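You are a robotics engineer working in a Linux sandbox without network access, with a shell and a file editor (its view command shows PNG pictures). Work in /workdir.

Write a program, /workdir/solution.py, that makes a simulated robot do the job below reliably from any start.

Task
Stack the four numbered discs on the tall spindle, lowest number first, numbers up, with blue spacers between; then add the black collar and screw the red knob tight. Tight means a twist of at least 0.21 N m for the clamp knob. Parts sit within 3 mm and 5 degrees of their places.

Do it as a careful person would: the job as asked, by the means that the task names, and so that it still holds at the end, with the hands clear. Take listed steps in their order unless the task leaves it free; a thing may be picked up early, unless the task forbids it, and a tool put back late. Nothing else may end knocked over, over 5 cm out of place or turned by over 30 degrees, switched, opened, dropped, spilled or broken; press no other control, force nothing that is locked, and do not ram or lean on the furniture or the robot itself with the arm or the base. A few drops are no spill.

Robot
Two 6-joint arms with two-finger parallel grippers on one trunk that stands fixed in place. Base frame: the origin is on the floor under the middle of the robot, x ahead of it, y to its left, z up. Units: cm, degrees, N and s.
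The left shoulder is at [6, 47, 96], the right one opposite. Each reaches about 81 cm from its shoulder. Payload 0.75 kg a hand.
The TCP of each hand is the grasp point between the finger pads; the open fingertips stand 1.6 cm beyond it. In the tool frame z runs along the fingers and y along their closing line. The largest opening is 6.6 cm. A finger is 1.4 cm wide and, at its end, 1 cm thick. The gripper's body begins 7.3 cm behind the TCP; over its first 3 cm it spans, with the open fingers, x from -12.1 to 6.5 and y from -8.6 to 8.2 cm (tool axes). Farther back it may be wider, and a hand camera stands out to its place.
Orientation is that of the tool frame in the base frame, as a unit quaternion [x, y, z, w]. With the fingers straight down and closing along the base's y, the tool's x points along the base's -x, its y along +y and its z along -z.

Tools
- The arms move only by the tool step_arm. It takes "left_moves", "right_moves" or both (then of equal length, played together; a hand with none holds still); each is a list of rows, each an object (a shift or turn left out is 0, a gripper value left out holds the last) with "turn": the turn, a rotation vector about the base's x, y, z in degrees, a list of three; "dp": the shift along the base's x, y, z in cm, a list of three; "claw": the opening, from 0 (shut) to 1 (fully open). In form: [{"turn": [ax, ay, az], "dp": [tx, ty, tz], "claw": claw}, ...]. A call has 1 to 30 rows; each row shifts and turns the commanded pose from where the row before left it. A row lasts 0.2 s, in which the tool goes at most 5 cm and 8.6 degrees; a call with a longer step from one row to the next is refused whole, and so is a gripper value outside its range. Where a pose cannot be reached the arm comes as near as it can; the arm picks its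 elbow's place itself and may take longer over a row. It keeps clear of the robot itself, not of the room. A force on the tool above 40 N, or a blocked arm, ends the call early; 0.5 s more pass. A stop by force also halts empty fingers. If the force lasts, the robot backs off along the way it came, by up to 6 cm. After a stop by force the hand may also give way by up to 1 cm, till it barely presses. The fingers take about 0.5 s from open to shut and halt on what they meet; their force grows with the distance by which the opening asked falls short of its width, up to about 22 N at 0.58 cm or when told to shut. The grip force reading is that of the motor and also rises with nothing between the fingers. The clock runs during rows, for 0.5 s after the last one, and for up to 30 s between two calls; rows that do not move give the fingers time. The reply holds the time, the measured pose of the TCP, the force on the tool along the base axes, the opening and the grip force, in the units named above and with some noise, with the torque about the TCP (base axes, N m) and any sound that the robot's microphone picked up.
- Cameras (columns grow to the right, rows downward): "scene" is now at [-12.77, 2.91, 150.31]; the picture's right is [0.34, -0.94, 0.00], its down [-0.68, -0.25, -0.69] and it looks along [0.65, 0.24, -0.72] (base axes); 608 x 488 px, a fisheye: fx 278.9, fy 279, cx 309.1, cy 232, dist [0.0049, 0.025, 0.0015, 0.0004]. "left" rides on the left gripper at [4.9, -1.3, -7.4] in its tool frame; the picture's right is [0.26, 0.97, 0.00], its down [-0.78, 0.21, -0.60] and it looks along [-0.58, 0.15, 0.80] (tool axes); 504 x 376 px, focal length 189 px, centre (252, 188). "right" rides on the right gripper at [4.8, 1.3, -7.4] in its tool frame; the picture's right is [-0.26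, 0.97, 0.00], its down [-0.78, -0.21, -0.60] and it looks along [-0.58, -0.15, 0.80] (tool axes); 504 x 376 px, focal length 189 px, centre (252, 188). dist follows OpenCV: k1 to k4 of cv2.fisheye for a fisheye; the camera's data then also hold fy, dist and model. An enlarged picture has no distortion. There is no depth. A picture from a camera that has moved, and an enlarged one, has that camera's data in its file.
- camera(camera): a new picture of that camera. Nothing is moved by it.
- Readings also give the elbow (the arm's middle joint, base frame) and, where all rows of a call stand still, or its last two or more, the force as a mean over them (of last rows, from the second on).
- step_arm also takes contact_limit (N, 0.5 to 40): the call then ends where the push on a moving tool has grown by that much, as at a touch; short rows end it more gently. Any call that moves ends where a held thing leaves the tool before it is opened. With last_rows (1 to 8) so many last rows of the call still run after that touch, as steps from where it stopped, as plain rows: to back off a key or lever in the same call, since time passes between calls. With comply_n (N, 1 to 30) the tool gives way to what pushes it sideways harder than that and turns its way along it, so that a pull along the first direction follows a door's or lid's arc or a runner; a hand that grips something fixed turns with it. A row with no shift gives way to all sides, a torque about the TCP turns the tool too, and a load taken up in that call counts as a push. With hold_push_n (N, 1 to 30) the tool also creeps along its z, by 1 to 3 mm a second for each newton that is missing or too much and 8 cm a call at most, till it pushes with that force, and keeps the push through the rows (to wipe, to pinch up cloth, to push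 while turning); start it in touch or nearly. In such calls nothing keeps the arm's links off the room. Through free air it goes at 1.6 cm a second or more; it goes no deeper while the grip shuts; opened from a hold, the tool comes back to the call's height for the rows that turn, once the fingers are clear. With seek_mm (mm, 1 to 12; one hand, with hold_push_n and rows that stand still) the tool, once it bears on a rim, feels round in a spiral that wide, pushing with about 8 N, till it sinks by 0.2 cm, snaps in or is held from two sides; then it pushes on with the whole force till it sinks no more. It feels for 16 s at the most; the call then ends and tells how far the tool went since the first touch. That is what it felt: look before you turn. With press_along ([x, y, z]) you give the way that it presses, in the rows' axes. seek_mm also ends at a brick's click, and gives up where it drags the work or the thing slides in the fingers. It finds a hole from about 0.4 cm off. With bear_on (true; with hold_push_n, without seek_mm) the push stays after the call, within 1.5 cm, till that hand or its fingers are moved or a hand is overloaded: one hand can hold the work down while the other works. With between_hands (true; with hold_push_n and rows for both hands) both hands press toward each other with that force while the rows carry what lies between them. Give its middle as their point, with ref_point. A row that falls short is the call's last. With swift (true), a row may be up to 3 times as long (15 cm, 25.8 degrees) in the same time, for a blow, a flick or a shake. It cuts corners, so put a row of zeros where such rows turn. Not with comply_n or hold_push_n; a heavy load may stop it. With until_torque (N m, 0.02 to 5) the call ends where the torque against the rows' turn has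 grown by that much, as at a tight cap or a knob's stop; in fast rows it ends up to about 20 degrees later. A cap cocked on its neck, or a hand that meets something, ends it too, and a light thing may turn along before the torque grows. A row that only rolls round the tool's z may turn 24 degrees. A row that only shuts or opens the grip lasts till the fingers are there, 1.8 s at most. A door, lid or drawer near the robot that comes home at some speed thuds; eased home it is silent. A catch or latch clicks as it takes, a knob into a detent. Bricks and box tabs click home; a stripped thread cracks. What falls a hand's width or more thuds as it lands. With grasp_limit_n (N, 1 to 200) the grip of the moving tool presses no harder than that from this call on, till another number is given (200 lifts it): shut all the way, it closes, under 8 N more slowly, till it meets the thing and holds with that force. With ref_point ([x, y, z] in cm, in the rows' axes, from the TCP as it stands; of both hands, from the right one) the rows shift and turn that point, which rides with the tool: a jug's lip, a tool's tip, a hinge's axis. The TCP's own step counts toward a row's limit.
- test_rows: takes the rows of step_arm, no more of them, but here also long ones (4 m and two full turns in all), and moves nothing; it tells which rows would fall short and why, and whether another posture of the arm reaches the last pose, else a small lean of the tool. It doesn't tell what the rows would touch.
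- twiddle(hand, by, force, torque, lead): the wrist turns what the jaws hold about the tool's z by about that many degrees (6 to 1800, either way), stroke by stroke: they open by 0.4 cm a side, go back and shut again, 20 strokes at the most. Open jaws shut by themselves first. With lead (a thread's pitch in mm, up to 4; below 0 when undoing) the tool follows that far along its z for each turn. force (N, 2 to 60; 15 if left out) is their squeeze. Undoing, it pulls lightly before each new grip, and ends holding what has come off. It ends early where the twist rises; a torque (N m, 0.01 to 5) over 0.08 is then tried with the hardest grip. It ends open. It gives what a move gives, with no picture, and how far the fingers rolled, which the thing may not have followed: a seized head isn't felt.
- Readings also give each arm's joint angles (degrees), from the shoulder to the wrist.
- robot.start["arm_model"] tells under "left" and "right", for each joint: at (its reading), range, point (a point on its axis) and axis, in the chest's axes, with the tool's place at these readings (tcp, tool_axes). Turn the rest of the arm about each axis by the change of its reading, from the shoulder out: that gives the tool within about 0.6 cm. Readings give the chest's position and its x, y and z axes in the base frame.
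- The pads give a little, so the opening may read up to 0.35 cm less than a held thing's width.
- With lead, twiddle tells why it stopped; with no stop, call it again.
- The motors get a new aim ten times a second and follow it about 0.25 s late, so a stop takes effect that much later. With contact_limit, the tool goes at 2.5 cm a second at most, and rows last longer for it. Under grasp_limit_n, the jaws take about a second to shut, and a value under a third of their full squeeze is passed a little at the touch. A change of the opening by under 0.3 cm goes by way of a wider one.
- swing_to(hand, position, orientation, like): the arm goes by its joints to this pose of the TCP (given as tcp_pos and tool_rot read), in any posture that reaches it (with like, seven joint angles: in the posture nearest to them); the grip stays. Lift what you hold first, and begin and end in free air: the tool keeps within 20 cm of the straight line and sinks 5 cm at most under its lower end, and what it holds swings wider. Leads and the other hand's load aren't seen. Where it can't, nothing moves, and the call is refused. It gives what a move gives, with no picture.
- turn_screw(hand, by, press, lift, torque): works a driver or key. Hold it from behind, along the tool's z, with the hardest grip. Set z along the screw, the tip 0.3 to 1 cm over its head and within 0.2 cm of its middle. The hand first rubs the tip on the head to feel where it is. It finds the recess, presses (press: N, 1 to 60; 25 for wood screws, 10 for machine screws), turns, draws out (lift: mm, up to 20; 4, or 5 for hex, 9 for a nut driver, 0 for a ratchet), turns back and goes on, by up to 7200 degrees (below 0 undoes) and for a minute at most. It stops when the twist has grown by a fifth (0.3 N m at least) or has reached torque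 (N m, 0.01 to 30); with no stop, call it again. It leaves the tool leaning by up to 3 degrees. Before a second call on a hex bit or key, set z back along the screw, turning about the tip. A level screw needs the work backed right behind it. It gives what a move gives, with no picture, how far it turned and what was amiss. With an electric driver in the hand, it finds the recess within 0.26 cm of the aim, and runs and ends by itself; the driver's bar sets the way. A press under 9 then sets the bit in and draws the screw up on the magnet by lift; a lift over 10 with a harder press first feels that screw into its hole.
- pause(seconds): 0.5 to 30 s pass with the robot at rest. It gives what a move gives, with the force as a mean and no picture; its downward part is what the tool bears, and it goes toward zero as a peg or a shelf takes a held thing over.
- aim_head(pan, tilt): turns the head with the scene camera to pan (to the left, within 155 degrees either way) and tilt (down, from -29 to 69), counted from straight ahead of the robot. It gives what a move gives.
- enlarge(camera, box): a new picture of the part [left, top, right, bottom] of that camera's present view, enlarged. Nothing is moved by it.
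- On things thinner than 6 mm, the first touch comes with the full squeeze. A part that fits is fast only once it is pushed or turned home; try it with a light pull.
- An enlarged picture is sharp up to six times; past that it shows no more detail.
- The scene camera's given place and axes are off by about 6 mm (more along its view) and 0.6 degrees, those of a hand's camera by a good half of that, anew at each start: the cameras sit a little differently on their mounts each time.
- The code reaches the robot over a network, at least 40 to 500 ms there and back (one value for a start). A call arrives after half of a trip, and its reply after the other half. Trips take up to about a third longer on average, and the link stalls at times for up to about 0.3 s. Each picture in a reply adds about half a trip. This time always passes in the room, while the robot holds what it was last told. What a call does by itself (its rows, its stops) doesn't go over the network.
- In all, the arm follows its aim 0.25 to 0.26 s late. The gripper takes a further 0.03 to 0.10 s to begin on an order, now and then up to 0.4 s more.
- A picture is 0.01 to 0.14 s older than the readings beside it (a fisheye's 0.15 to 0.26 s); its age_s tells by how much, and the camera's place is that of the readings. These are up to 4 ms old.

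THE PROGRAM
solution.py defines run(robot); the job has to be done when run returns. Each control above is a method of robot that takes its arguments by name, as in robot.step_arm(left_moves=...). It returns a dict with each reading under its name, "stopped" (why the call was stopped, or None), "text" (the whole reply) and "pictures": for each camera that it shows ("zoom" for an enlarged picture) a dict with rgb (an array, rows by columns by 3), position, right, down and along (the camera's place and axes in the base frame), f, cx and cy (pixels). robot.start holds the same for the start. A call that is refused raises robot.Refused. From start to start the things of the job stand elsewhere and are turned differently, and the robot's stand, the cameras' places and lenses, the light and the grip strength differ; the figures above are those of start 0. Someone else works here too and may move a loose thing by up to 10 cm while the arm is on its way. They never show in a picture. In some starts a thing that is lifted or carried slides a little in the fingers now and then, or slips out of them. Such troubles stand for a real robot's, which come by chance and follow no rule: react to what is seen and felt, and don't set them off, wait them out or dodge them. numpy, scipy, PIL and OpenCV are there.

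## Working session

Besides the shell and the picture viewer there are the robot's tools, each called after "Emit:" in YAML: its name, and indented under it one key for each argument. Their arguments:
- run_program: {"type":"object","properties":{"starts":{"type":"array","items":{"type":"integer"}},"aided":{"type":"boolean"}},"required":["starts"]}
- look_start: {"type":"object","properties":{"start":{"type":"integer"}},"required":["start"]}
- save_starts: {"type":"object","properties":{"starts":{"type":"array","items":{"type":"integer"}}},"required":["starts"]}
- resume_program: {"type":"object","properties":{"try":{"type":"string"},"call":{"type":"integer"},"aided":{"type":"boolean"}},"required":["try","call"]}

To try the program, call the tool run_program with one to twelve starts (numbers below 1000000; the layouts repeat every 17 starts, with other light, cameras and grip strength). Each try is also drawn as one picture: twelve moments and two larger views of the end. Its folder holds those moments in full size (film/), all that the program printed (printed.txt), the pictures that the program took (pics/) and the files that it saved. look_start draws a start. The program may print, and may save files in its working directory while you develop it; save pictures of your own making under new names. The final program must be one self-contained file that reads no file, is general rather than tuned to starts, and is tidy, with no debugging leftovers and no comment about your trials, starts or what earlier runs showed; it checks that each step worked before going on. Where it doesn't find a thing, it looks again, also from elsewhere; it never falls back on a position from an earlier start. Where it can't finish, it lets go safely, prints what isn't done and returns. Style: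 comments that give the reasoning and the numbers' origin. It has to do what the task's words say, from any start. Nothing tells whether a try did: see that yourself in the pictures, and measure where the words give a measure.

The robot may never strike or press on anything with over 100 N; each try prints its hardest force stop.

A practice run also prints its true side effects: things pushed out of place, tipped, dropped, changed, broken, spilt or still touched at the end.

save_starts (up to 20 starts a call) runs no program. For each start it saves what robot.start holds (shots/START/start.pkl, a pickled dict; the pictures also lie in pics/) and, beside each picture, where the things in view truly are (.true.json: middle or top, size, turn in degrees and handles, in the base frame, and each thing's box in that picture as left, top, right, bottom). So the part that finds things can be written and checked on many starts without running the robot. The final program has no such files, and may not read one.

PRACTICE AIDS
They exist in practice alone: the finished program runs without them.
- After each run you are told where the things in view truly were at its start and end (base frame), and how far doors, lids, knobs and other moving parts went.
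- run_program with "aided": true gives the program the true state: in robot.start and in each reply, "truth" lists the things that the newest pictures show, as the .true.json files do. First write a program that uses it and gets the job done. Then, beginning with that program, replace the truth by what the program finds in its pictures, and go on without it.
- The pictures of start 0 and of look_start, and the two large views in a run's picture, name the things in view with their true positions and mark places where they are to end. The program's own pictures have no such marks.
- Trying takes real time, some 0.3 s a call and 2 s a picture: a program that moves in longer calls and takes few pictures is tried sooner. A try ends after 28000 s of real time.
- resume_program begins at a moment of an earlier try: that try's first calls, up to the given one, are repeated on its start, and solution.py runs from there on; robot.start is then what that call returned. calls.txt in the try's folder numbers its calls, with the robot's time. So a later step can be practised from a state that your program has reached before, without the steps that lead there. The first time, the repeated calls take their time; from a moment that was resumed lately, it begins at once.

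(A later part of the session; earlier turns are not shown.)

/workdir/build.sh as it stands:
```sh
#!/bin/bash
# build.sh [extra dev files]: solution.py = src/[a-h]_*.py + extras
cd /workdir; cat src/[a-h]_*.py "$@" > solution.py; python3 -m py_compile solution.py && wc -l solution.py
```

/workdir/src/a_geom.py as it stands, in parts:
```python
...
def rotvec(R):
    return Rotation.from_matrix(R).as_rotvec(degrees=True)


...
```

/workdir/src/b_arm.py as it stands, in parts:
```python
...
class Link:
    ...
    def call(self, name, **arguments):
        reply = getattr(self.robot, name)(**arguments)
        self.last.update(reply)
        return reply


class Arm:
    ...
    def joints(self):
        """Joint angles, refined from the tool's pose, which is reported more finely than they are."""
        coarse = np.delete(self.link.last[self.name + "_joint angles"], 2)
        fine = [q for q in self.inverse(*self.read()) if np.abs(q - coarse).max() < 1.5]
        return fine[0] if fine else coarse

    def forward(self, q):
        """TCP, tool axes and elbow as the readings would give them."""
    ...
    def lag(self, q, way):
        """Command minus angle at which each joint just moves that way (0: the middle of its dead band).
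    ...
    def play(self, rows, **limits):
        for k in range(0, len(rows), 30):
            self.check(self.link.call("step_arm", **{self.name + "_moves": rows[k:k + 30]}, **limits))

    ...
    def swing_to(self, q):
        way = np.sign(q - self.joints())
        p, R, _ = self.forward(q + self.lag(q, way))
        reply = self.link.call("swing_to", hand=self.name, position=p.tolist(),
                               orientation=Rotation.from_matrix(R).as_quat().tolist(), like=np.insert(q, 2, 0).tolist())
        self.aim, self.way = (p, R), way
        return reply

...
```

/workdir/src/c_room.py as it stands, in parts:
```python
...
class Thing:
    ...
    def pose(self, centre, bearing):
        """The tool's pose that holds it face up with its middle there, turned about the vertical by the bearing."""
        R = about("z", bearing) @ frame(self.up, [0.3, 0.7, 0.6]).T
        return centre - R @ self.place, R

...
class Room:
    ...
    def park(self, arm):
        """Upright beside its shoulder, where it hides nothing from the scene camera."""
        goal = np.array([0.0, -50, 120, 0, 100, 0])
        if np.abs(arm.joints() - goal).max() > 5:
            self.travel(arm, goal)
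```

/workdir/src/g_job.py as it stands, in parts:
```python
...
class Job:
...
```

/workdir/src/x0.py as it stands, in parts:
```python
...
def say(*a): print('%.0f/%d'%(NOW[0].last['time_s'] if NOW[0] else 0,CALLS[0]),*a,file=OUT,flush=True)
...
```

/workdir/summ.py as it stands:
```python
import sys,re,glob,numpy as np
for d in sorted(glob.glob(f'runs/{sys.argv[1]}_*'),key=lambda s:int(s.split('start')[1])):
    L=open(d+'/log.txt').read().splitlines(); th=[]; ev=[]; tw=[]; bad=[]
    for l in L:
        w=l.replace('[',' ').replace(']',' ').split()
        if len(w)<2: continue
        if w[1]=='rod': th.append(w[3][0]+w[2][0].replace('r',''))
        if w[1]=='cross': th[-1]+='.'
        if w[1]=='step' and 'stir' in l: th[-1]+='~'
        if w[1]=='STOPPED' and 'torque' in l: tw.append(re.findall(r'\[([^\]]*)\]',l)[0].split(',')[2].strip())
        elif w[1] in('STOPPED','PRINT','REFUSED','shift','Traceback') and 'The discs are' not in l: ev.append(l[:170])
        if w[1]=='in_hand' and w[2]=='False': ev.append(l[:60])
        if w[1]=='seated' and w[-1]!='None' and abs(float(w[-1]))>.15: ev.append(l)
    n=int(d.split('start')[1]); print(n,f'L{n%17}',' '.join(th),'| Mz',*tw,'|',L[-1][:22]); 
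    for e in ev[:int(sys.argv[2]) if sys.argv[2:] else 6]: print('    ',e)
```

Emit:
run_program:
  starts: [64,71,66,68,74,75,76,77,78,79,80,85]
  aided: true

```text
start 64: the program ran to its end; ended at 518 s after 396 calls; force stops 0; side effects: none; picture: runs/024_start64/film.png
truly, at the start (base frame, cm): numbered disc middle [56.8, 3.3, 85.8], turned -90.0 degrees; spacer middle [43.5, -19.5, 80.9], turned -90.0 degrees; numbered disc middle [44.8, 16.8, 85.8], turned -90.0 degrees; spacer middle [43.5, -25.7, 80.9], turned -90.0 degrees; numbered disc middle [44.8, 3.3, 85.8], turned -90.0 degrees; spacer middle [45.4, -33.8, 80.9], turned 146.0 degrees; numbered disc middle [56.8, 16.8, 85.8], turned -90.0 degrees; clamp collar middle [53.7, -19.1, 80.6], turned -74.0 degrees; clamp knob middle [52.6, -35.6, 81.0], turned -35.0 degrees
truly, at the end (base frame, cm): numbered disc middle [47.8, -10.5, 85.8], turned -134.0 degrees; spacer middle [47.8, -10.5, 87.0], turned -111.0 degrees; numbered disc middle [47.8, -10.6, 88.2], turned -56.0 degrees; spacer middle [47.8, -10.5, 89.4], turned 60.0 degrees; numbered disc middle [47.8, -10.6, 90.6], turned -132.0 degrees; spacer middle [47.8, -10.5, 91.8], turned 36.0 degrees; numbered disc middle [47.8, -10.6, 93.0], turned -92.0 degrees; clamp collar middle [47.8, -10.5, 93.9], turned -76.0 degrees; clamp knob middle [47.8, -10.5, 96.0], turned 115.0 degrees
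truly, parts that move: enter key slides from 0 (shut) to 1 (open) mm: -0 at the start, -0 to -0 on the way, -0 at the end
the right arm stopped in row 8 (right hand): the held thing left the tool; the commanded pose is now the measured one; trying again
Traceback (most recent call last):
  File "solution.py", line 1666, in run
    try: _run(robot)
         ~~~~^^^^^^^
  File "solution.py", line 1577, in run
    job.run()
    ~~~~~~~^^
  File "solution.py", line 1275, in run
    self.retry(self.tighten)
    ~~~~~~~~~~^^^^^^^^^^^^^^
  File "solution.py", line 1640, in g
    r=f(self,*a,**k)
  File "solution.py", line 1280, in retry
    return step(*arguments)
  File "solution.py", line 1555, in tighten
    room.travel(arm, arm.line(stroke[0], *above, 2.0)[-1])
                     ~~~~~~~~~~~~~~~~~~~~~~~~~~~~~~~~^^^^
TypeError: 'NoneType' object is not subscriptable

start 71: the program ran to its end; ended at 816 s after 498 calls; force stops 0; side effects: none; picture: runs/024_start71/film.png
truly, at the start (base frame, cm): numbered disc middle [51.8, -1.7, 85.8], turned -90.0 degrees; spacer middle [38.5, -24.5, 80.9], turned -90.0 degrees; numbered disc middle [39.8, 11.8, 85.8], turned -90.0 degrees; spacer middle [37.4, -34.6, 80.9], turned -178.0 degrees; numbered disc middle [39.8, -1.7, 85.8], turned -90.0 degrees; spacer middle [37.3, -45.3, 80.9], turned -31.0 degrees; numbered disc middle [51.8, 11.8, 85.8], turned -90.0 degrees; clamp collar middle [53.4, -29.3, 80.6], turned 59.0 degrees; clamp knob middle [37.7, -12.7, 81.0], turned 172.0 degrees
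truly, at the end (base frame, cm): numbered disc middle [42.8, -15.5, 85.8], turned -134.0 degrees; numbered disc middle [42.8, -15.6, 88.2], turned -54.0 degrees; spacer middle [42.7, -15.5, 89.4], turned 179.0 degrees; numbered disc middle [42.8, -15.5, 90.6], turned -159.0 degrees; spacer middle [42.8, -15.5, 91.8], turned 8.0 degrees; numbered disc middle [42.9, -15.5, 93.0], turned -65.0 degrees; clamp collar middle [42.7, -15.5, 93.9], turned 78.0 degrees; clamp knob middle [42.8, -15.5, 95.5], turned 75.0 degrees
truly, parts that move: enter key slides from 0 (shut) to 1 (open) mm: -0 at the start, -0 to -0 on the way, -0 at the end
the spacer is no longer where it was seen; trying again
The discs are stacked and the knob is tight.

start 66: the program ran to its end; ended at 566 s after 384 calls; force stops 1, the hardest at 40 N; side effects: stack knob is still touched; picture: runs/024_start66/film.png
truly, at the start (base frame, cm): numbered disc middle [46.8, 3.3, 85.8], turned -90.0 degrees; spacer middle [33.5, -19.5, 80.9], turned -90.0 degrees; numbered disc middle [34.8, 16.8, 85.8], turned -90.0 degrees; spacer middle [33.5, -25.7, 80.9], turned -90.0 degrees; numbered disc middle [34.8, 3.3, 85.8], turned -90.0 degrees; spacer middle [31.4, -41.4, 80.9], turned -88.0 degrees; numbered disc middle [46.8, 16.8, 85.8], turned -90.0 degrees; clamp collar middle [57.4, -9.3, 80.6], turned -77.0 degrees; clamp knob middle [43.0, 1.0, 81.0], turned 62.0 degrees
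truly, at the end (base frame, cm): numbered disc middle [37.8, -10.5, 85.8], turned -99.0 degrees; numbered disc middle [37.8, -10.6, 88.2], turned -38.0 degrees; numbered disc middle [37.8, -10.5, 90.6], turned -123.0 degrees; spacer middle [37.8, -10.5, 91.8], turned -48.0 degrees; numbered disc middle [37.8, -10.5, 93.0], turned -39.0 degrees; clamp collar middle [37.8, -10.5, 93.9], turned -67.0 degrees; clamp knob middle [37.8, -10.3, 99.4], turned 31.0 degrees
truly, parts that move: enter key slides from 0 (shut) to 1 (open) mm: -0 at the start, -0 to -0 on the way, -0 at the end; laptop lid turns from 0 (shut) to 130 (open) degrees: 106 at the start, 106 to 106 on the way, 106 at the end
the left arm stopped in row 12 (left hand): the force on the tool passed its limit at 40 N (the readings are from after the stop); the commanded pose is now the measured one; trying again
Not done: there is no place to set the knob down. On the spindle: disc 21, spacer, disc 22, spacer, disc 23, spacer, disc 24, collar.

start 68: the program ran to its end; ended at 995 s after 640 calls; force stops 0; side effects: none; picture: runs/024_start68/film.png
truly, at the start (base frame, cm): numbered disc middle [51.8, 13.3, 85.8], turned -90.0 degrees; spacer middle [49.9, -6.2, 80.9], turned -114.0 degrees; numbered disc middle [39.8, 26.8, 85.8], turned -90.0 degrees; spacer middle [50.5, -12.6, 80.9], turned 120.0 degrees; numbered disc middle [39.8, 13.3, 85.8], turned -90.0 degrees; spacer middle [40.4, -24.7, 80.9], turned 47.0 degrees; numbered disc middle [51.8, 26.8, 85.8], turned -90.0 degrees; clamp knob middle [50.2, -23.0, 81.0], turned 146.0 degrees
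truly, at the end (base frame, cm): numbered disc middle [42.8, -0.5, 85.8], turned -89.0 degrees; spacer middle [42.8, -0.5, 91.8], turned 94.0 degrees; numbered disc middle [42.8, -0.6, 88.2], turned -60.0 degrees; spacer middle [42.8, -0.5, 87.0], turned 70.0 degrees; numbered disc middle [42.8, -0.6, 90.6], turned -60.0 degrees; spacer middle [42.8, -0.4, 89.4], turned -44.0 degrees; numbered disc middle [42.8, -0.5, 93.0], turned -60.0 degrees; clamp collar middle [42.8, -0.5, 93.9], turned -91.0 degrees; clamp knob middle [42.8, -0.5, 95.5], turned -22.0 degrees
truly, parts that move: enter key slides from 0 (shut) to 1 (open) mm: -0 at the start, -0 to -0 on the way, -0 at the end
something holds the right hand back; trying again
something holds the right hand back; trying again
something holds the right hand back; trying again
something holds the right hand back; trying again
something holds the right hand back; trying again
The discs are stacked and the knob is tight.

start 74: the program ran to its end; ended at 800 s after 488 calls; force stops 0; side effects: none; picture: runs/024_start74/film.png
truly, at the start (base frame, cm): numbered disc middle [51.8, 3.3, 85.8], turned -90.0 degrees; spacer middle [38.5, -19.5, 80.9], turned -90.0 degrees; numbered disc middle [39.8, 16.8, 85.8], turned -90.0 degrees; spacer middle [38.5, -25.7, 80.9], turned -90.0 degrees; numbered disc middle [39.8, 3.3, 85.8], turned -90.0 degrees; spacer middle [37.4, -38.3, 80.9], turned -126.0 degrees; numbered disc middle [51.8, 16.8, 85.8], turned -90.0 degrees; clamp collar middle [45.0, 0.0, 80.6], turned 57.0 degrees; clamp knob middle [56.1, -37.6, 81.0], turned -119.0 degrees
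truly, at the end (base frame, cm): numbered disc middle [42.8, -10.6, 85.8], turned -102.0 degrees; spacer middle [42.8, -10.5, 87.0], turned -81.0 degrees; numbered disc middle [42.8, -10.5, 88.2], turned -59.0 degrees; spacer middle [42.8, -10.5, 89.4], turned -80.0 degrees; numbered disc middle [42.8, -10.4, 90.6], turned -130.0 degrees; spacer middle [42.8, -10.5, 91.8], turned -99.0 degrees; numbered disc middle [42.8, -10.5, 93.0], turned -66.0 degrees; clamp collar middle [42.8, -10.5, 93.9], turned 45.0 degrees; clamp knob middle [42.8, -10.5, 95.5], turned 4.0 degrees
truly, parts that move: enter key slides from 0 (shut) to 1 (open) mm: -0 at the start, -0 to -0 on the way, -0 at the end
the collar is no longer where it was seen; trying again
The discs are stacked and the knob is tight.

start 75: the program ran to its end; ended at 739 s after 433 calls; force stops 0; side effects: none; picture: runs/024_start75/film.png
truly, at the start (base frame, cm): numbered disc middle [41.8, -1.7, 85.8], turned -90.0 degrees; spacer middle [28.5, -24.5, 80.9], turned -90.0 degrees; numbered disc middle [29.8, 11.8, 85.8], turned -90.0 degrees; spacer middle [26.9, -29.2, 80.9], turned -95.0 degrees; numbered disc middle [29.8, -1.7, 85.8], turned -90.0 degrees; spacer middle [27.1, -38.5, 80.9], turned -12.0 degrees; numbered disc middle [41.8, 11.8, 85.8], turned -90.0 degrees; clamp collar middle [34.2, 5.1, 80.6], turned 22.0 degrees; clamp knob middle [40.4, -19.1, 81.0], turned -17.0 degrees
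truly, at the end (base frame, cm): numbered disc middle [32.9, -15.6, 85.8], turned -134.0 degrees; numbered disc middle [32.8, -15.6, 88.2], turned -115.0 degrees; spacer middle [32.7, -15.5, 89.4], turned -85.0 degrees; numbered disc middle [32.9, -15.5, 90.6], turned -138.0 degrees; spacer middle [32.8, -15.5, 91.8], turned 17.0 degrees; numbered disc middle [32.8, -15.5, 93.0], turned -94.0 degrees; clamp collar middle [32.8, -15.5, 93.9], turned 12.0 degrees; clamp knob middle [32.8, -15.5, 95.5], turned -37.0 degrees
truly, parts that move: enter key slides from 0 (shut) to 1 (open) mm: -0 at the start, -0 to -0 on the way, -0 at the end
The discs are stacked and the knob is tight.

start 76: the program ran to its end; ended at 694 s after 449 calls; force stops 0; side effects: none; picture: runs/024_start76/film.png
truly, at the start (base frame, cm): numbered disc middle [46.8, -1.7, 85.8], turned -90.0 degrees; spacer middle [33.5, -24.5, 80.9], turned -90.0 degrees; numbered disc middle [34.8, 11.8, 85.8], turned -90.0 degrees; spacer middle [33.6, -32.7, 80.9], turned -90.0 degrees; numbered disc middle [34.8, -1.7, 85.8], turned -90.0 degrees; spacer middle [45.5, -47.2, 80.9], turned -132.0 degrees; numbered disc middle [46.8, 11.8, 85.8], turned -90.0 degrees; clamp collar middle [57.6, -7.4, 80.6], turned 163.0 degrees; clamp knob middle [56.5, -17.7, 81.0], turned 176.0 degrees
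truly, at the end (base frame, cm): numbered disc middle [37.8, -15.6, 85.8], turned -113.0 degrees; numbered disc middle [37.8, -15.5, 88.2], turned -114.0 degrees; spacer middle [37.8, -15.5, 89.4], turned -73.0 degrees; numbered disc middle [37.9, -15.5, 90.6], turned -139.0 degrees; spacer middle [37.8, -15.4, 91.8], turned -82.0 degrees; numbered disc middle [37.8, -15.6, 93.0], turned -85.0 degrees; clamp collar middle [37.8, -15.5, 93.9], turned 173.0 degrees; clamp knob middle [37.8, -15.5, 95.5], turned 139.0 degrees
truly, parts that move: enter key slides from 0 (shut) to 1 (open) mm: -0 at the start, -0 to -0 on the way, -0 at the end; laptop lid turns from 0 (shut) to 130 (open) degrees: 106 at the start, 106 to 106 on the way, 106 at the end
The discs are stacked and the knob is tight.

start 77: the program ran to its end; ended at 305 s after 214 calls; force stops 4, the hardest at 51 N; side effects: none; picture: runs/024_start77/film.png
truly, at the start (base frame, cm): numbered disc middle [46.8, -1.7, 85.8], turned -90.0 degrees; spacer middle [35.3, -25.9, 80.9], turned -115.0 degrees; numbered disc middle [34.8, 11.8, 85.8], turned -90.0 degrees; spacer middle [35.8, -31.7, 80.9], turned -98.0 degrees; numbered disc middle [34.8, -1.7, 85.8], turned -90.0 degrees; spacer middle [33.6, -43.2, 80.9], turned -118.0 degrees; numbered disc middle [46.8, 11.8, 85.8], turned -90.0 degrees; clamp collar middle [51.0, -19.6, 80.6], turned 173.0 degrees; clamp knob middle [48.3, -11.7, 81.0], turned 18.0 degrees
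truly, at the end (base frame, cm): numbered disc middle [37.8, -15.5, 85.8], turned -112.0 degrees; numbered disc middle [37.8, -15.4, 88.2], turned -92.0 degrees; spacer middle [39.1, -23.1, 80.9], turned -108.0 degrees; numbered disc middle [34.8, -1.7, 85.8], turned -90.0 degrees; spacer middle [33.6, -43.2, 80.9], turned -118.0 degrees; numbered disc middle [46.8, 11.8, 85.8], turned -90.0 degrees; clamp collar middle [51.0, -19.6, 80.6], turned 173.0 degrees; clamp knob middle [48.3, -11.7, 81.0], turned 18.0 degrees
truly, parts that move: enter key slides from 0 (shut) to 1 (open) mm: -0 at the start, -0 to -0 on the way, -0 at the end
the spacer is no longer where it was seen; trying again
the right arm stopped in row 4 (right hand): the force on the tool passed its limit at 40 N (the readings are from after the stop); the commanded pose is now the measured one; trying again
the right arm stopped in row 4 (right hand): the force on the tool passed its limit at 40 N (the readings are from after the stop); the commanded pose is now the measured one; trying again
the right arm stopped in row 4 (right hand): the force on the tool passed its limit at 40 N (the readings are from after the stop); the commanded pose is now the measured one; trying again
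Not done: the right arm stopped in row 4 (right hand): the force on the tool passed its limit at 51 N (the readings are from after the stop); the commanded pose is now the measured one. On the spindle: disc 21, spacer, disc 22.

start 78: the program ran to its end; ended at 866 s after 495 calls; force stops 0; side effects: none; picture: runs/024_start78/film.png
truly, at the start (base frame, cm): numbered disc middle [46.8, 8.3, 85.8], turned -90.0 degrees; spacer middle [33.5, -14.5, 80.9], turned -90.0 degrees; numbered disc middle [34.8, 21.8, 85.8], turned -90.0 degrees; spacer middle [36.0, -22.5, 80.9], turned 60.0 degrees; numbered disc middle [34.8, 8.3, 85.8], turned -90.0 degrees; spacer middle [44.7, -35.4, 80.9], turned 133.0 degrees; numbered disc middle [46.8, 21.8, 85.8], turned -90.0 degrees; clamp collar middle [43.3, -14.5, 80.6], turned 94.0 degrees; clamp knob middle [41.0, 5.1, 81.0], turned -23.0 degrees
truly, at the end (base frame, cm): numbered disc middle [37.8, -5.5, 85.8], turned -88.0 degrees; spacer middle [37.8, -5.5, 87.0], turned -120.0 degrees; numbered disc middle [37.8, -5.6, 88.2], turned -45.0 degrees; spacer middle [37.8, -5.5, 89.4], turned 72.0 degrees; numbered disc middle [37.8, -5.5, 90.6], turned -158.0 degrees; spacer middle [37.8, -5.5, 91.8], turned 172.0 degrees; numbered disc middle [37.8, -5.5, 93.0], turned -34.0 degrees; clamp collar middle [37.8, -5.6, 93.9], turned 84.0 degrees; clamp knob middle [37.8, -5.5, 95.5], turned -75.0 degrees
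truly, parts that move: enter key slides from 0 (shut) to 1 (open) mm: -0 at the start, -0 to -0 on the way, -0 at the end
the spacer is no longer where it was seen; trying again
The discs are stacked and the knob is tight.

start 79: the program ran to its end; ended at 833 s after 468 calls; force stops 0; side effects: none; picture: runs/024_start79/film.png
truly, at the start (base frame, cm): numbered disc middle [41.8, -6.7, 85.8], turned -90.0 degrees; spacer middle [28.5, -29.5, 80.9], turned -90.0 degrees; numbered disc middle [29.8, 6.8, 85.8], turned -90.0 degrees; spacer middle [28.5, -35.7, 80.9], turned -90.0 degrees; numbered disc middle [29.8, -6.7, 85.8], turned -90.0 degrees; spacer middle [27.1, -46.8, 80.9], turned -175.0 degrees; numbered disc middle [41.8, 6.8, 85.8], turned -90.0 degrees; clamp collar middle [41.6, -41.4, 80.6], turned 54.0 degrees; clamp knob middle [25.0, -20.8, 81.0], turned 73.0 degrees
truly, at the end (base frame, cm): numbered disc middle [32.8, -20.5, 85.8], turned -135.0 degrees; numbered disc middle [32.8, -20.5, 88.2], turned -123.0 degrees; spacer middle [32.8, -20.5, 89.4], turned -71.0 degrees; numbered disc middle [32.9, -20.5, 90.6], turned -139.0 degrees; spacer middle [32.8, -20.4, 91.8], turned -147.0 degrees; numbered disc middle [32.9, -20.5, 93.0], turned -105.0 degrees; clamp collar middle [32.7, -20.5, 93.9], turned 93.0 degrees; clamp knob middle [32.8, -20.5, 95.5], turned -14.0 degrees
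truly, parts that move: enter key slides from 0 (shut) to 1 (open) mm: -0 at the start, -0 to -0 on the way, -0 at the end
the spacer is no longer where it was seen; trying again
The discs are stacked and the knob is tight.

start 80: the program ran to its end; ended at 755 s after 433 calls; force stops 0; side effects: none; picture: runs/024_start80/film.png
truly, at the start (base frame, cm): numbered disc middle [41.8, -6.7, 85.8], turned -90.0 degrees; spacer middle [28.5, -29.5, 80.9], turned -90.0 degrees; numbered disc middle [29.8, 6.8, 85.8], turned -90.0 degrees; spacer middle [28.5, -35.7, 80.9], turned -90.0 degrees; numbered disc middle [29.8, -6.7, 85.8], turned -90.0 degrees; spacer middle [26.7, -43.5, 80.9], turned -91.0 degrees; numbered disc middle [41.8, 6.8, 85.8], turned -90.0 degrees; clamp collar middle [44.9, -36.5, 80.6], turned -24.0 degrees; clamp knob middle [36.5, -46.0, 81.0], turned -125.0 degrees
truly, at the end (base frame, cm): numbered disc middle [32.8, -20.6, 85.8], turned -172.0 degrees; numbered disc middle [32.8, -20.6, 88.2], turned -151.0 degrees; numbered disc middle [32.8, -20.6, 90.6], turned -169.0 degrees; numbered disc middle [32.9, -20.5, 93.0], turned -108.0 degrees; clamp collar middle [32.8, -20.5, 93.9], turned 5.0 degrees; clamp knob middle [32.8, -20.5, 95.5], turned -133.0 degrees
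truly, parts that move: enter key slides from 0 (shut) to 1 (open) mm: -0 at the start, -0 to -0 on the way, -0 at the end
The discs are stacked and the knob is tight.

start 85: the program ran to its end; ended at 1014 s after 661 calls; force stops 0; side effects: none; picture: runs/024_start85/film.png
truly, at the start (base frame, cm): numbered disc middle [51.8, 13.3, 85.8], turned -90.0 degrees; spacer middle [49.9, -6.2, 80.9], turned -114.0 degrees; numbered disc middle [39.8, 26.8, 85.8], turned -90.0 degrees; spacer middle [50.5, -12.6, 80.9], turned 120.0 degrees; numbered disc middle [39.8, 13.3, 85.8], turned -90.0 degrees; spacer middle [40.4, -24.7, 80.9], turned 47.0 degrees; numbered disc middle [51.8, 26.8, 85.8], turned -90.0 degrees; clamp collar middle [58.5, 14.5, 80.6], turned -54.0 degrees; clamp knob middle [50.2, -23.0, 81.0], turned 146.0 degrees
truly, at the end (base frame, cm): numbered disc middle [42.8, -0.6, 85.8], turned -87.0 degrees; spacer middle [42.8, -0.5, 87.0], turned -150.0 degrees; numbered disc middle [42.8, -0.6, 88.2], turned -71.0 degrees; spacer middle [42.8, -0.5, 89.4], turned 75.0 degrees; numbered disc middle [42.8, -0.6, 90.6], turned -61.0 degrees; spacer middle [42.8, -0.6, 91.8], turned -140.0 degrees; numbered disc middle [42.9, -0.5, 93.0], turned -80.0 degrees; clamp collar middle [42.8, -0.5, 93.9], turned -57.0 degrees; clamp knob middle [42.8, -0.5, 95.5], turned -66.0 degrees
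truly, parts that move: enter key slides from 0 (shut) to 1 (open) mm: -0 at the start, -0 to -0 on the way, -0 at the end
something holds the right hand back; trying again
something holds the right hand back; trying again
something holds the right hand back; trying again
The discs are stacked and the knob is tight.
```

```bash
cd /workdir; python3 summ.py 024 3 | cut -c1-150; grep -v "measure\|survey" runs/024_start66/log.txt | tail -32 | cut -c1-230
```

```text
64 L13 d. s. d. s. d. s. d. c. k. | Mz | 518/396 cpu 90.0251821
     298/215 STOPPED step_arm stopped in row 8 (right hand): the held thing left the tool; the commanded pose is now the ([-0.29, 0.19, 0.06], [10.9, 
     299/216 PRINT the right arm stopped in row 8 (right hand): the held thing left the tool; the commanded pose is now the measured one; trying again
     518/396 Traceback (most recent call last):
66 L15 d. s. d. s. d. s. d. c. kl.~~~ | Mz | 566/384 cpu 95.0963003
     563/382 STOPPED step_arm stopped in row 12 (left hand): the force on the tool passed its limit at 40 N (the reading ([-0.38, -0.11, -0.08], [-6.4
     564/383 PRINT the left arm stopped in row 12 (left hand): the force on the tool passed its limit at 40 N (the readings are from after the stop); 
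     566/384 PRINT Not done: there is no place to set the knob down. On the spindle: disc 21, spacer, disc 22, spacer, disc 23, spacer, disc 24, colla
68 L0 d. s s.~ d.~ s. d. s. d. cl. k. | Mz -0.18 -0.36 -0.35 | 995/640 cpu 90.2976762
     166/118 PRINT something holds the right hand back; trying again
     645/468 PRINT something holds the right hand back; trying again
     663/477 PRINT something holds the right hand back; trying again
71 L3 d. s. d. s. d. s.~~~~ d. c. k. | Mz -0.33 -0.34 -0.4 | 816/498 cpu 104.518222
     84/51 shift right knob 30 1.002 [ 45.25 -41.5   81.05]
     287/191 PRINT the spacer is no longer where it was seen; trying again
74 L6 d. s. d. s. d.~ s. d. c.~~~~ k.~ | Mz -0.33 -0.33 | 800/488 cpu 98.6668712
     422/316 PRINT the collar is no longer where it was seen; trying again
75 L7 d. s. d. s. d. s.~ d. c. k. | Mz -0.21 -0.22 -0.31 | 739/433 cpu 66.4638260
76 L8 d. s. d. s. d. s. d. c. k. | Mz -0.2 -0.35 -0.4 | 694/449 cpu 74.9113574
77 L9 d. s.~ d. | Mz | 305/214 cpu 79.1216825
     233/160 PRINT the spacer is no longer where it was seen; trying again
     248/172 STOPPED step_arm stopped in row 4 (right hand): the force on the tool passed its limit at 40 N (the reading ([0.43, -0.15, -0.03], [-1.1,
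     249/173 PRINT the right arm stopped in row 4 (right hand): the force on the tool passed its limit at 40 N (the readings are from after the stop);
78 L10 d. s.~ d. s. d. s.~ d. c. kl.~~~~. | Mz -0.32 -0.43 -0.31 | 866/495 cpu 87.3662929
     275/172 PRINT the spacer is no longer where it was seen; trying again
79 L11 d. s. d. s. d. s. d. c. k. | Mz -0.18 -0.23 | 833/468 cpu 97.8539452
     92/50 shift right knob 0 1.726 [ 35.75 -47.    81.05]
     386/247 PRINT the spacer is no longer where it was seen; trying again
80 L12 d. s. d. s.~ d. s. d. c. k.~ | Mz -0.09 -0.21 -0.32 | 755/433 cpu 101.072724
     77/42 REFUSED swing_to it found no way there; nothing moved
85 L0 d. s.~ d.~~ s. d.~ s.~~~~. d. cl. k. | Mz -0.23 -0.39 -0.41 | 1014/661 cpu 95.589810
     559/421 PRINT something holds the right hand back; trying again
     822/556 PRINT something holds the right hand back; trying again
     908/600 PRINT something holds the right hand back; trying again
440/293 step right disc 24 -0.25 [-0.01  0.02 -0.25]
441/294 step right disc 24 -0.4 [ 0.05  0.06 -0.31]
442/295 step right disc 24 -0.55 [ 0.05  0.05 -0.53]
453/301 seated None disc 24 0.073
453/302 seated None collar None
470/314 plan right collar 15 3.642 [ 34.99  50.46  44.45   3.32  70.08 163.64]
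486/326 closed right collar 4.27 [0.07 0.   1.33]
488/327 rod right collar (np.float64(2.6596840108922324), array([ 48.07,  14.69,  82.87,   2.55,  67.55, 166.68]))
493/331 in_hand True [0.02 0.07 1.31] [ 0.25 -0.   -0.97] 4.27
499/337 cross right collar [-0.02 -0.09  0.36]
500/338 step right collar 0.05 [ 0.01  0.01 -0.25]
501/339 step right collar -0.1 [ 0.01 -0.02 -0.48]
502/340 step right collar -0.25 [-0.   -0.07 -0.52]
510/345 seated None collar -0.022
510/346 seated None knob None
510/349 plan left knob -30 0.219 [ 58.37  31.62  84.21 -26.52  42.25  46.71]
530/361 closed left knob 3.09 [-0.07 -0.    0.97]
532/362 rod left knob (np.float64(2.0647773727379466), array([62.38, 49.02, 28.76, -5.82, 74.43,  6.13]))
537/366 in_hand True [0.02 0.02 0.7 ] [-0.47  0.   -0.88] 3.09
542/370 settle left 4 [-0.05 -0.13  0.21] q [62.33 51.11 28.54 -5.28 73.91  5.89] dq [ 0.02 -0.08  0.46 -0.38 -0.03  0.25] [-0. -1.  1.  1. -1.  1.] [-0.06 -0.62 -0.02  0.   -0.85 -0.23  0.   -0.1   1.    0.02  0.    0.05]
544/373 cross left knob [-0.07  0.01 -0.08]
545/374 step left knob 0.05 [-0.07  0.06 -0.22]
546/375 step left knob -0.1 [ 0.14 -0.29  1.19]
550/376 step left knob stir [-0.11  0.08 -0.27]
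551/377 step left knob -0.25 [-0.12  0.06 -0.23]
552/378 step left knob -0.4 [-0.11  0.04 -0.24]
553/379 step left knob -0.55 [-0.09  0.02 -0.21]
556/380 step left knob stir [-0.11  0.08 -0.24]
560/381 step left knob stir [-0.11  0.08 -0.24]
563/382 STOPPED step_arm stopped in row 12 (left hand): the force on the tool passed its limit at 40 N (the reading ([-0.38, -0.11, -0.08], [-6.4, 13.5, -2.7])
566/384 PRINT Not done: there is no place to set the knob down. On the spindle: disc 21, spacer, disc 22, spacer, disc 23, spacer, disc 24, collar.
566/384 cpu 95.096300332
```

```bash
cd /workdir && grep -v "survey" runs/024_start77/log.txt | tail -42 | head -24 | cut -c1-230; grep -h settle runs/024_start68/log.txt runs/024_start85/log.txt | head -30 | cut -c1-260
```

```text
209/141 step right disc 22 0.05 [-0.02  0.07  0.13]
210/142 step right disc 22 -0.1 [-0.04  0.04 -0.2 ]
210/143 step right disc 22 -0.25 [-0.06  0.01 -0.23]
211/144 step right disc 22 -0.4 [-0.02  0.03 -0.22]
212/145 step right disc 22 -0.55 [-0.06 -0.01 -0.67]
224/151   measure disc [ 0.88 52.   16.   60.  ] [ 37.73 -15.94  88.29] vs guess [-0.02  0.06  0.11] err [-0.07 -0.44  0.09]
224/151 seated None disc 22 0.086
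224/152   measure spacer [0.] None vs guess None err None
224/152 seated None spacer None
224/155 plan right spacer 0 6.319 [ 27.49   5.9  117.24  -1.37  58.49   2.56]
231/158   measure spacer [ 0.96 53.   60.  ] [ 35.77 -32.25  80.91] vs guess [ 0.01 -0.09  0.01] err [-0.23 -0.85  0.01]
233/160   measure spacer [0.13] None vs guess None err None
233/160 PRINT the spacer is no longer where it was seen; trying again
236/163   measure spacer [0.] None vs guess None err None
236/163 seated None spacer None
236/166 plan right spacer 0 1.628 [ 36.06  17.97  99.72  -1.39  63.98 -98.89]
244/169   measure spacer [ 0.95 46.   60.  ] [ 39.1  -23.57  80.96] vs guess [ 0.02 -0.04  0.06] err [ 0.   -0.47  0.06]
246/171   measure spacer [ 0.96 50.   60.  ] [ 39.12 -23.63  81.04] vs guess [ 0.03 -0.04  0.08] err [ 0.02 -0.53  0.14]
248/172 STOPPED step_arm stopped in row 4 (right hand): the force on the tool passed its limit at 40 N (the reading ([0.43, -0.15, -0.03], [-1.1, -1.1, 3.5])
249/173 PRINT the right arm stopped in row 4 (right hand): the force on the tool passed its limit at 40 N (the readings are from after the stop); the commanded pose is now the measured one; trying again
252/176   measure spacer [0.] None vs guess None err None
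252/176 seated None spacer None
252/179 plan right spacer 0 1.618 [ 36.07  17.98  99.69  -1.39  63.99 -98.88]
262/182   measure spacer [ 0.96 47.   60.  ] [ 39.1  -23.58  80.96] vs guess [ 0.02 -0.06  0.06] err [ 0.   -0.48  0.06]
155/107 settle right 4 [-0.15 -0.   -0.12] q [ 38.15  57.19  44.84  14.67  73.18 107.66] dq [-0.04  0.18 -0.6  -0.17  0.3   0.15] [ 1.  1. -1. -1.  1.  1.] [ 0.   -0.2  -0.1  -0.1   0.07  0.   -0.04 -0.3  -0.32  0.28  0.24  0.04]
166/118 settle right 4 [0.07 0.01 0.54] q [ 50.05  41.36  42.79   4.54  80.84 162.89] dq [-0.02  0.04  0.93  0.2  -0.61  0.14] [ 0. -1.  1. -1. -1. -1.] [ 0.   -0.02 -0.1   0.   -0.44  0.13 -0.04 -0.33  0.2   0.15  0.24  0.01]
539/416 settle right 4 [-0.1   0.02  0.18] q [ 50.11  39.98  46.     4.62  78.6  163.2 ] dq [-0.12  0.17  0.03  0.12 -0.15 -0.3 ] [ 1. -1.  1. -0. -1. -0.] [-0.04 -0.13 -0.15 -0.01 -0.09  0.07  0.03 -0.14 -0.17  0.21  0.18  0.15]
645/468 settle right 4 [-0.   -0.1   1.03] q [ 48.16  44.64  38.5    9.96  85.15 -42.15] dq [ 0.03  0.79  0.46  0.1  -0.56 -0.01] [ 1. -1. -1. -1.  1.  0.] [-0.04 -0.72  0.01  0.1  -0.54 -0.05  0.01 -0.14  0.65  0.21 -0.02  0.15]
663/477 settle right 4 [ 0.17 -0.09  0.85] q [ 47.97  44.98  38.24  10.21  85.06 -42.12] dq [ 0.23  0.44  0.72 -0.15 -0.47 -0.04] [-1. -1. -1. -1.  1. -1.] [-0.04 -0.57  0.01  0.06 -0.34  0.03  0.05 -0.2   0.32  0.16 -0.    0.15]
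675/485 settle right 4 [0.01 0.05 0.59] q [ 48.23  44.88  38.91  10.05  84.47 -42.04] dq [-0.03  0.54  0.05  0.01  0.11 -0.12] [-0. -1. -1.  1.  1. -0.] [-0.04 -0.37  0.32  0.14 -0.29  0.05  0.03 -0.31  0.2   0.07 -0.    0.15]
687/493 settle right 4 [-0.09 -0.09 -0.1 ] q [ 48.22  45.35  39.25  10.01  84.71 -42.1 ] dq [-0.02  0.07 -0.29  0.05 -0.12 -0.06] [-0.  1. -1. -0.  1.  0.] [-0.04 -0.2   0.21  0.16 -0.09  0.05  0.06 -0.28  0.04  0.07 -0.05  0.15]
826/554 settle right 4 [0.09 0.28 0.72] q [ 48.32  45.55  37.46  10.04  85.01 -42.08] dq [-0.12 -0.13  1.5   0.02 -0.42 -0.08] [-1. -1. -1.  0. -1.  0.] [-0.26 -0.18  0.36  0.1  -0.52 -0.11  0.06 -0.1   0.38  0.07 -0.   -0.06]
844/563 settle right 4 [-0.09 -0.01  0.24] q [ 48.24  45.26  38.82  10.11  84.88 -42.18] dq [-0.04  0.17  0.14 -0.05 -0.3   0.02] [ 1. -1.  1. -1. -1.  1.] [-0.26 -0.23  0.41  0.17 -0.4  -0.07  0.03 -0.18 -0.05  0.06 -0.15 -0.05]
897/588 settle right 4 [-0.01  0.07 -0.15] q [ 48.2   45.53  39.08  10.22  84.35 -42.15] dq [-0.   -0.1  -0.12 -0.16  0.24 -0.  ] [ 1.  1. -1. -0.  1. -0.] [-0.26 -0.15 -0.15  0.17 -0.32  0.01 -0.04 -0.12 -0.05  0.08  0.12 -0.04]
948/611 settle right 4 [ 0.04 -0.07 -0.19] q [ 48.11  45.37  39.41  10.12  84.29 -42.1 ] dq [ 0.09  0.05 -0.45 -0.06  0.29 -0.06] [-1. -1. -1. -1. -1. -0.] [-0.23 -0.07  0.36  0.17 -0.09 -0.17 -0.04 -0.15 -0.17  0.07 -0.07 -0.04]
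962/619 settle right 4 [-0.15  0.18  0.26] q [ 48.45  46.04  37.27   9.95  85.84 -41.9 ] dq [-0.25 -0.62  1.69  0.1  -1.26 -0.26] [ 1. -1.  1.  0. -1. -1.] [-0.23 -0.17  0.56  0.11 -0.44 -0.37 -0.04 -0.31 -0.12 -0.07 -0.31 -0.04]
174/116 settle right 4 [0.07 0.06 0.15] q [ 50.01  42.3   41.29   4.37  82.6  163.43] dq [ 0.06 -0.23  0.68 -0.13 -0.31 -0.15] [-1. -1.  1.  0. -1. -0.] [-0.05 -0.01 -0.07  0.03  0.19  0.01 -0.01 -0.14 -0.22  0.31  0.15  0.03]
463/333 settle right 4 [ 0.04 -0.04 -0.22] q [ 28.31  40.89  87.12  99.01  77.76 -37.54] dq [ 0.06 -0.21  0.05  0.16  0.04  0.04] [ 1. -1.  1.  1.  1.  0.] [-0.04 -0.33  0.16 -0.06 -0.18 -0.03 -0.02 -0.23  0.08  0.61 -0.04 -0.15]
496/362 settle left 4 [ 0.12 -0.09  0.43] q [  32.74   54.31   48.93   -4.01   64.47 -144.19] dq [-0.02  0.    0.8   0.   -0.65 -0.14] [-1. -1. -1.  1.  1. -1.] [-0.03 -0.12  0.05  0.01 -0.05  0.01 -0.04 -0.08 -0.08  0.   -0.02  0.  ]
541/404 settle right 4 [0.07 0.14 0.4 ] q [ 49.94  41.06  43.3    4.88  80.63 163.17] dq [ 0.04 -0.14  0.93 -0.23 -0.35  0.02] [ 0. -1. -1.  1. -1. -0.] [-0.03 -0.19  0.16  0.07 -0.12  0.11 -0.07 -0.23  0.05  0.38 -0.17 -0.15]
559/421 settle right 4 [ 0.01 -0.03 -0.53] q [ 48.09  45.63  39.49  10.04  84.45 -42.21] dq [-0.01 -0.66  0.3   0.1  -0.3   0.19] [-0.  1.  1. -1. -1.  0.] [-0.03 -0.18  0.23  0.08 -0.14  0.1   0.01 -0.22 -0.03  0.38 -0.17 -0.15]
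609/448 settle right 4 [-0.01 -0.01 -0.29] q [ 48.09  45.24  39.8   10.13  84.18 -42.23] dq [-0.   -0.27 -0.01  0.   -0.03  0.21] [ 1.  1. -1.  0.  0.  1.] [-0.03 -0.46  0.35  0.13 -0.32  0.08  0.02 -0.32  0.17  0.26 -0.19 -0.07]
623/456 settle right 4 [-0.14 -0.05  0.19] q [ 48.06  44.43  40.46  10.44  83.94 -42.03] dq [ 0.03  0.54 -0.67 -0.31  0.21  0.01] [ 0.  1. -1.  1.  1. -1.] [-0.03 -0.46  0.05  0.24 -0.22  0.08  0.02 -0.14  0.17  0.18 -0.08 -0.07]
638/464 settle right 4 [-0.07 -0.08 -0.38] q [ 48.09  45.28  39.87  10.12  84.39 -41.89] dq [-0.   -0.31 -0.08  0.01 -0.24 -0.12] [ 0.  1.  1. -0. -1. -0.] [-0.03 -0.31 -0.02  0.21 -0.3   0.12  0.02 -0.25  0.14  0.18 -0.2  -0.07]
740/511 settle right 4 [-0.04 -0.05  0.22] q [ 48.11  44.4   40.44  10.06  83.75 -41.82] dq [-0.03  0.57 -0.66  0.07  0.39 -0.2 ] [-1.  1. -1.  1.  1. -1.] [-0.12  0.04 -0.78  0.05 -0.11 -0.18  0.02  0.28 -0.23  0.09  0.35 -0.07]
755/519 settle right 4 [-0.08  0.2  -0.04] q [ 48.27  44.65  40.52  10.17  83.2  -42.07] dq [-0.18  0.32 -0.73 -0.04  0.95  0.05] [ 1.  1. -0. -1. -1.  0.] [-0.15  0.04 -0.75  0.07 -0.02 -0.04  0.02  0.35 -0.23  0.09  0.24 -0.18]
822/556 settle right 4 [ 0.04  0.18 -0.59] q [ 48.18  45.78  39.38  10.1   84.03 -42.  ] dq [-0.09 -0.81  0.41  0.03  0.11 -0.02] [-1.  1. -1.  0.  1. -0.] [-0.27 -0.25  0.16  0.1   0.01 -0.37  0.02  0.35 -0.23  0.03 -0.59 -0.21]
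854/571 settle right 4 [-0.02  0.08  0.15] q [ 48.19  44.8   39.84  10.04  83.94 -41.71] dq [-0.1   0.17 -0.05  0.09  0.21 -0.31] [ 1. -1. -1. -0. -0.  1.] [-0.27 -0.23  0.14  0.14  0.12 -0.3   0.01  0.35 -0.28  0.01 -0.72 -0.2 ]
868/579 settle right 4 [0.13 0.15 0.41] q [ 48.03  45.06  38.94  10.32  84.28 -42.19] dq [ 0.06 -0.09  0.85 -0.19 -0.13  0.17] [ 1. -1.  1.  0. -1. -0.] [-0.27 -0.38  0.5   0.11  0.07 -0.3   0.01  0.35  0.01  0.01 -0.55 -0.03]
908/600 settle right 4 [-0.06  0.13  0.67] q [ 48.25  44.31  39.83  10.04  83.89 -42.02] dq [-0.16  0.66 -0.04  0.1   0.26 -0.  ] [ 1. -1. -1.  0.  1. -0.] [-0.27  0.1   0.17  0.17 -0.04 -0.3   0.12  0.16  0.19 -0.04 -0.25 -0.04]
926/609 settle right 4 [ 0.21 -0.06 -0.34] q [ 47.86  45.75  38.96  10.26  84.61 -41.99] dq [ 0.23 -0.78  0.83 -0.12 -0.46 -0.03] [-1.  1.  1.  0. -1.  1.] [-0.24  0.1   0.21  0.2  -0.12 -0.17  0.07  0.16  0.14 -0.04 -0.23 -0.13]
```

```bash
cd /workdir && cat > src/x8.py <<'E'
def run(robot):
    job=Job(robot); room=job.room; a=job.right
    room.park(a); room.park(job.left)
    def go(q,swing=False,rows=1):
        p,R,_=a.forward(q)
        if swing: job.link.call("swing_to",hand='right',position=p.tolist(),orientation=Rotation.from_matrix(R).as_quat().tolist(),like=np.insert(q,2,0).tolist())
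        else: a.play([{"dp":(p-a.aim[0]).tolist(),"turn":rotvec(R@a.aim[1].T).tolist()}]+[{}]*(rows-1))
        a.aim=p,R
    for q0 in ([25,35,39,10,84,-42],[25,40,28,10,84,-42],[25,15,70,10,84,-42]):
        q0=np.array(q0,float); a.swing_to(q0); mid=q0+a.lag(q0,0*q0); go(mid); say('q0',q0,'mid',mid-q0,a.pose()[0])
        for swing,j,st in ((0,2,.3),(1,2,.3),(0,1,.6)):
            say('swing',swing,'joint',j)
            for k in [0,1,2,3,4,5,4,3,2,1,0,-1,-2,-3,-4,-5,-4,-3,-2,-1,0]:
                q=mid.copy(); q[j]+=st*k; go(q,swing); say(round(st*k,1),(a.joints()-q0)[[0,1,2,4]])
E
./build.sh src/x0.py src/x8.py
```

```text
1627 solution.py
```

Emit:
run_program:
  starts: [68]
  aided: true

```text
start 68: the program ran to its end; ended at 161 s after 197 calls; force stops 0; side effects: none; picture: runs/025_start68/film.png
truly, at the start (base frame, cm): numbered disc middle [51.8, 13.3, 85.8], turned -90.0 degrees; spacer middle [49.9, -6.2, 80.9], turned -114.0 degrees; numbered disc middle [39.8, 26.8, 85.8], turned -90.0 degrees; spacer middle [50.5, -12.6, 80.9], turned 120.0 degrees; numbered disc middle [39.8, 13.3, 85.8], turned -90.0 degrees; spacer middle [40.4, -24.7, 80.9], turned 47.0 degrees; numbered disc middle [51.8, 26.8, 85.8], turned -90.0 degrees; clamp knob middle [50.2, -23.0, 81.0], turned 146.0 degrees
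truly, at the end (base frame, cm): numbered disc middle [51.8, 13.3, 85.8], turned -90.0 degrees; spacer middle [49.9, -6.2, 80.9], turned -114.0 degrees; numbered disc middle [39.8, 26.8, 85.8], turned -90.0 degrees; spacer middle [50.5, -12.6, 80.9], turned 120.0 degrees; numbered disc middle [39.8, 13.3, 85.8], turned -90.0 degrees; spacer middle [40.4, -24.7, 80.9], turned 47.0 degrees; numbered disc middle [51.8, 26.8, 85.8], turned -90.0 degrees; clamp collar middle [58.5, 14.5, 80.6], turned -54.0 degrees; clamp knob middle [50.2, -23.0, 81.0], turned 146.0 degrees
truly, parts that move: green button slides from 0 (shut) to 4 (open) mm: -0 at the start, -0 to -0 on the way, -0 at the end; enter key slides from 0 (shut) to 1 (open) mm: -0 at the start, -0 to -0 on the way, -0 at the end
```

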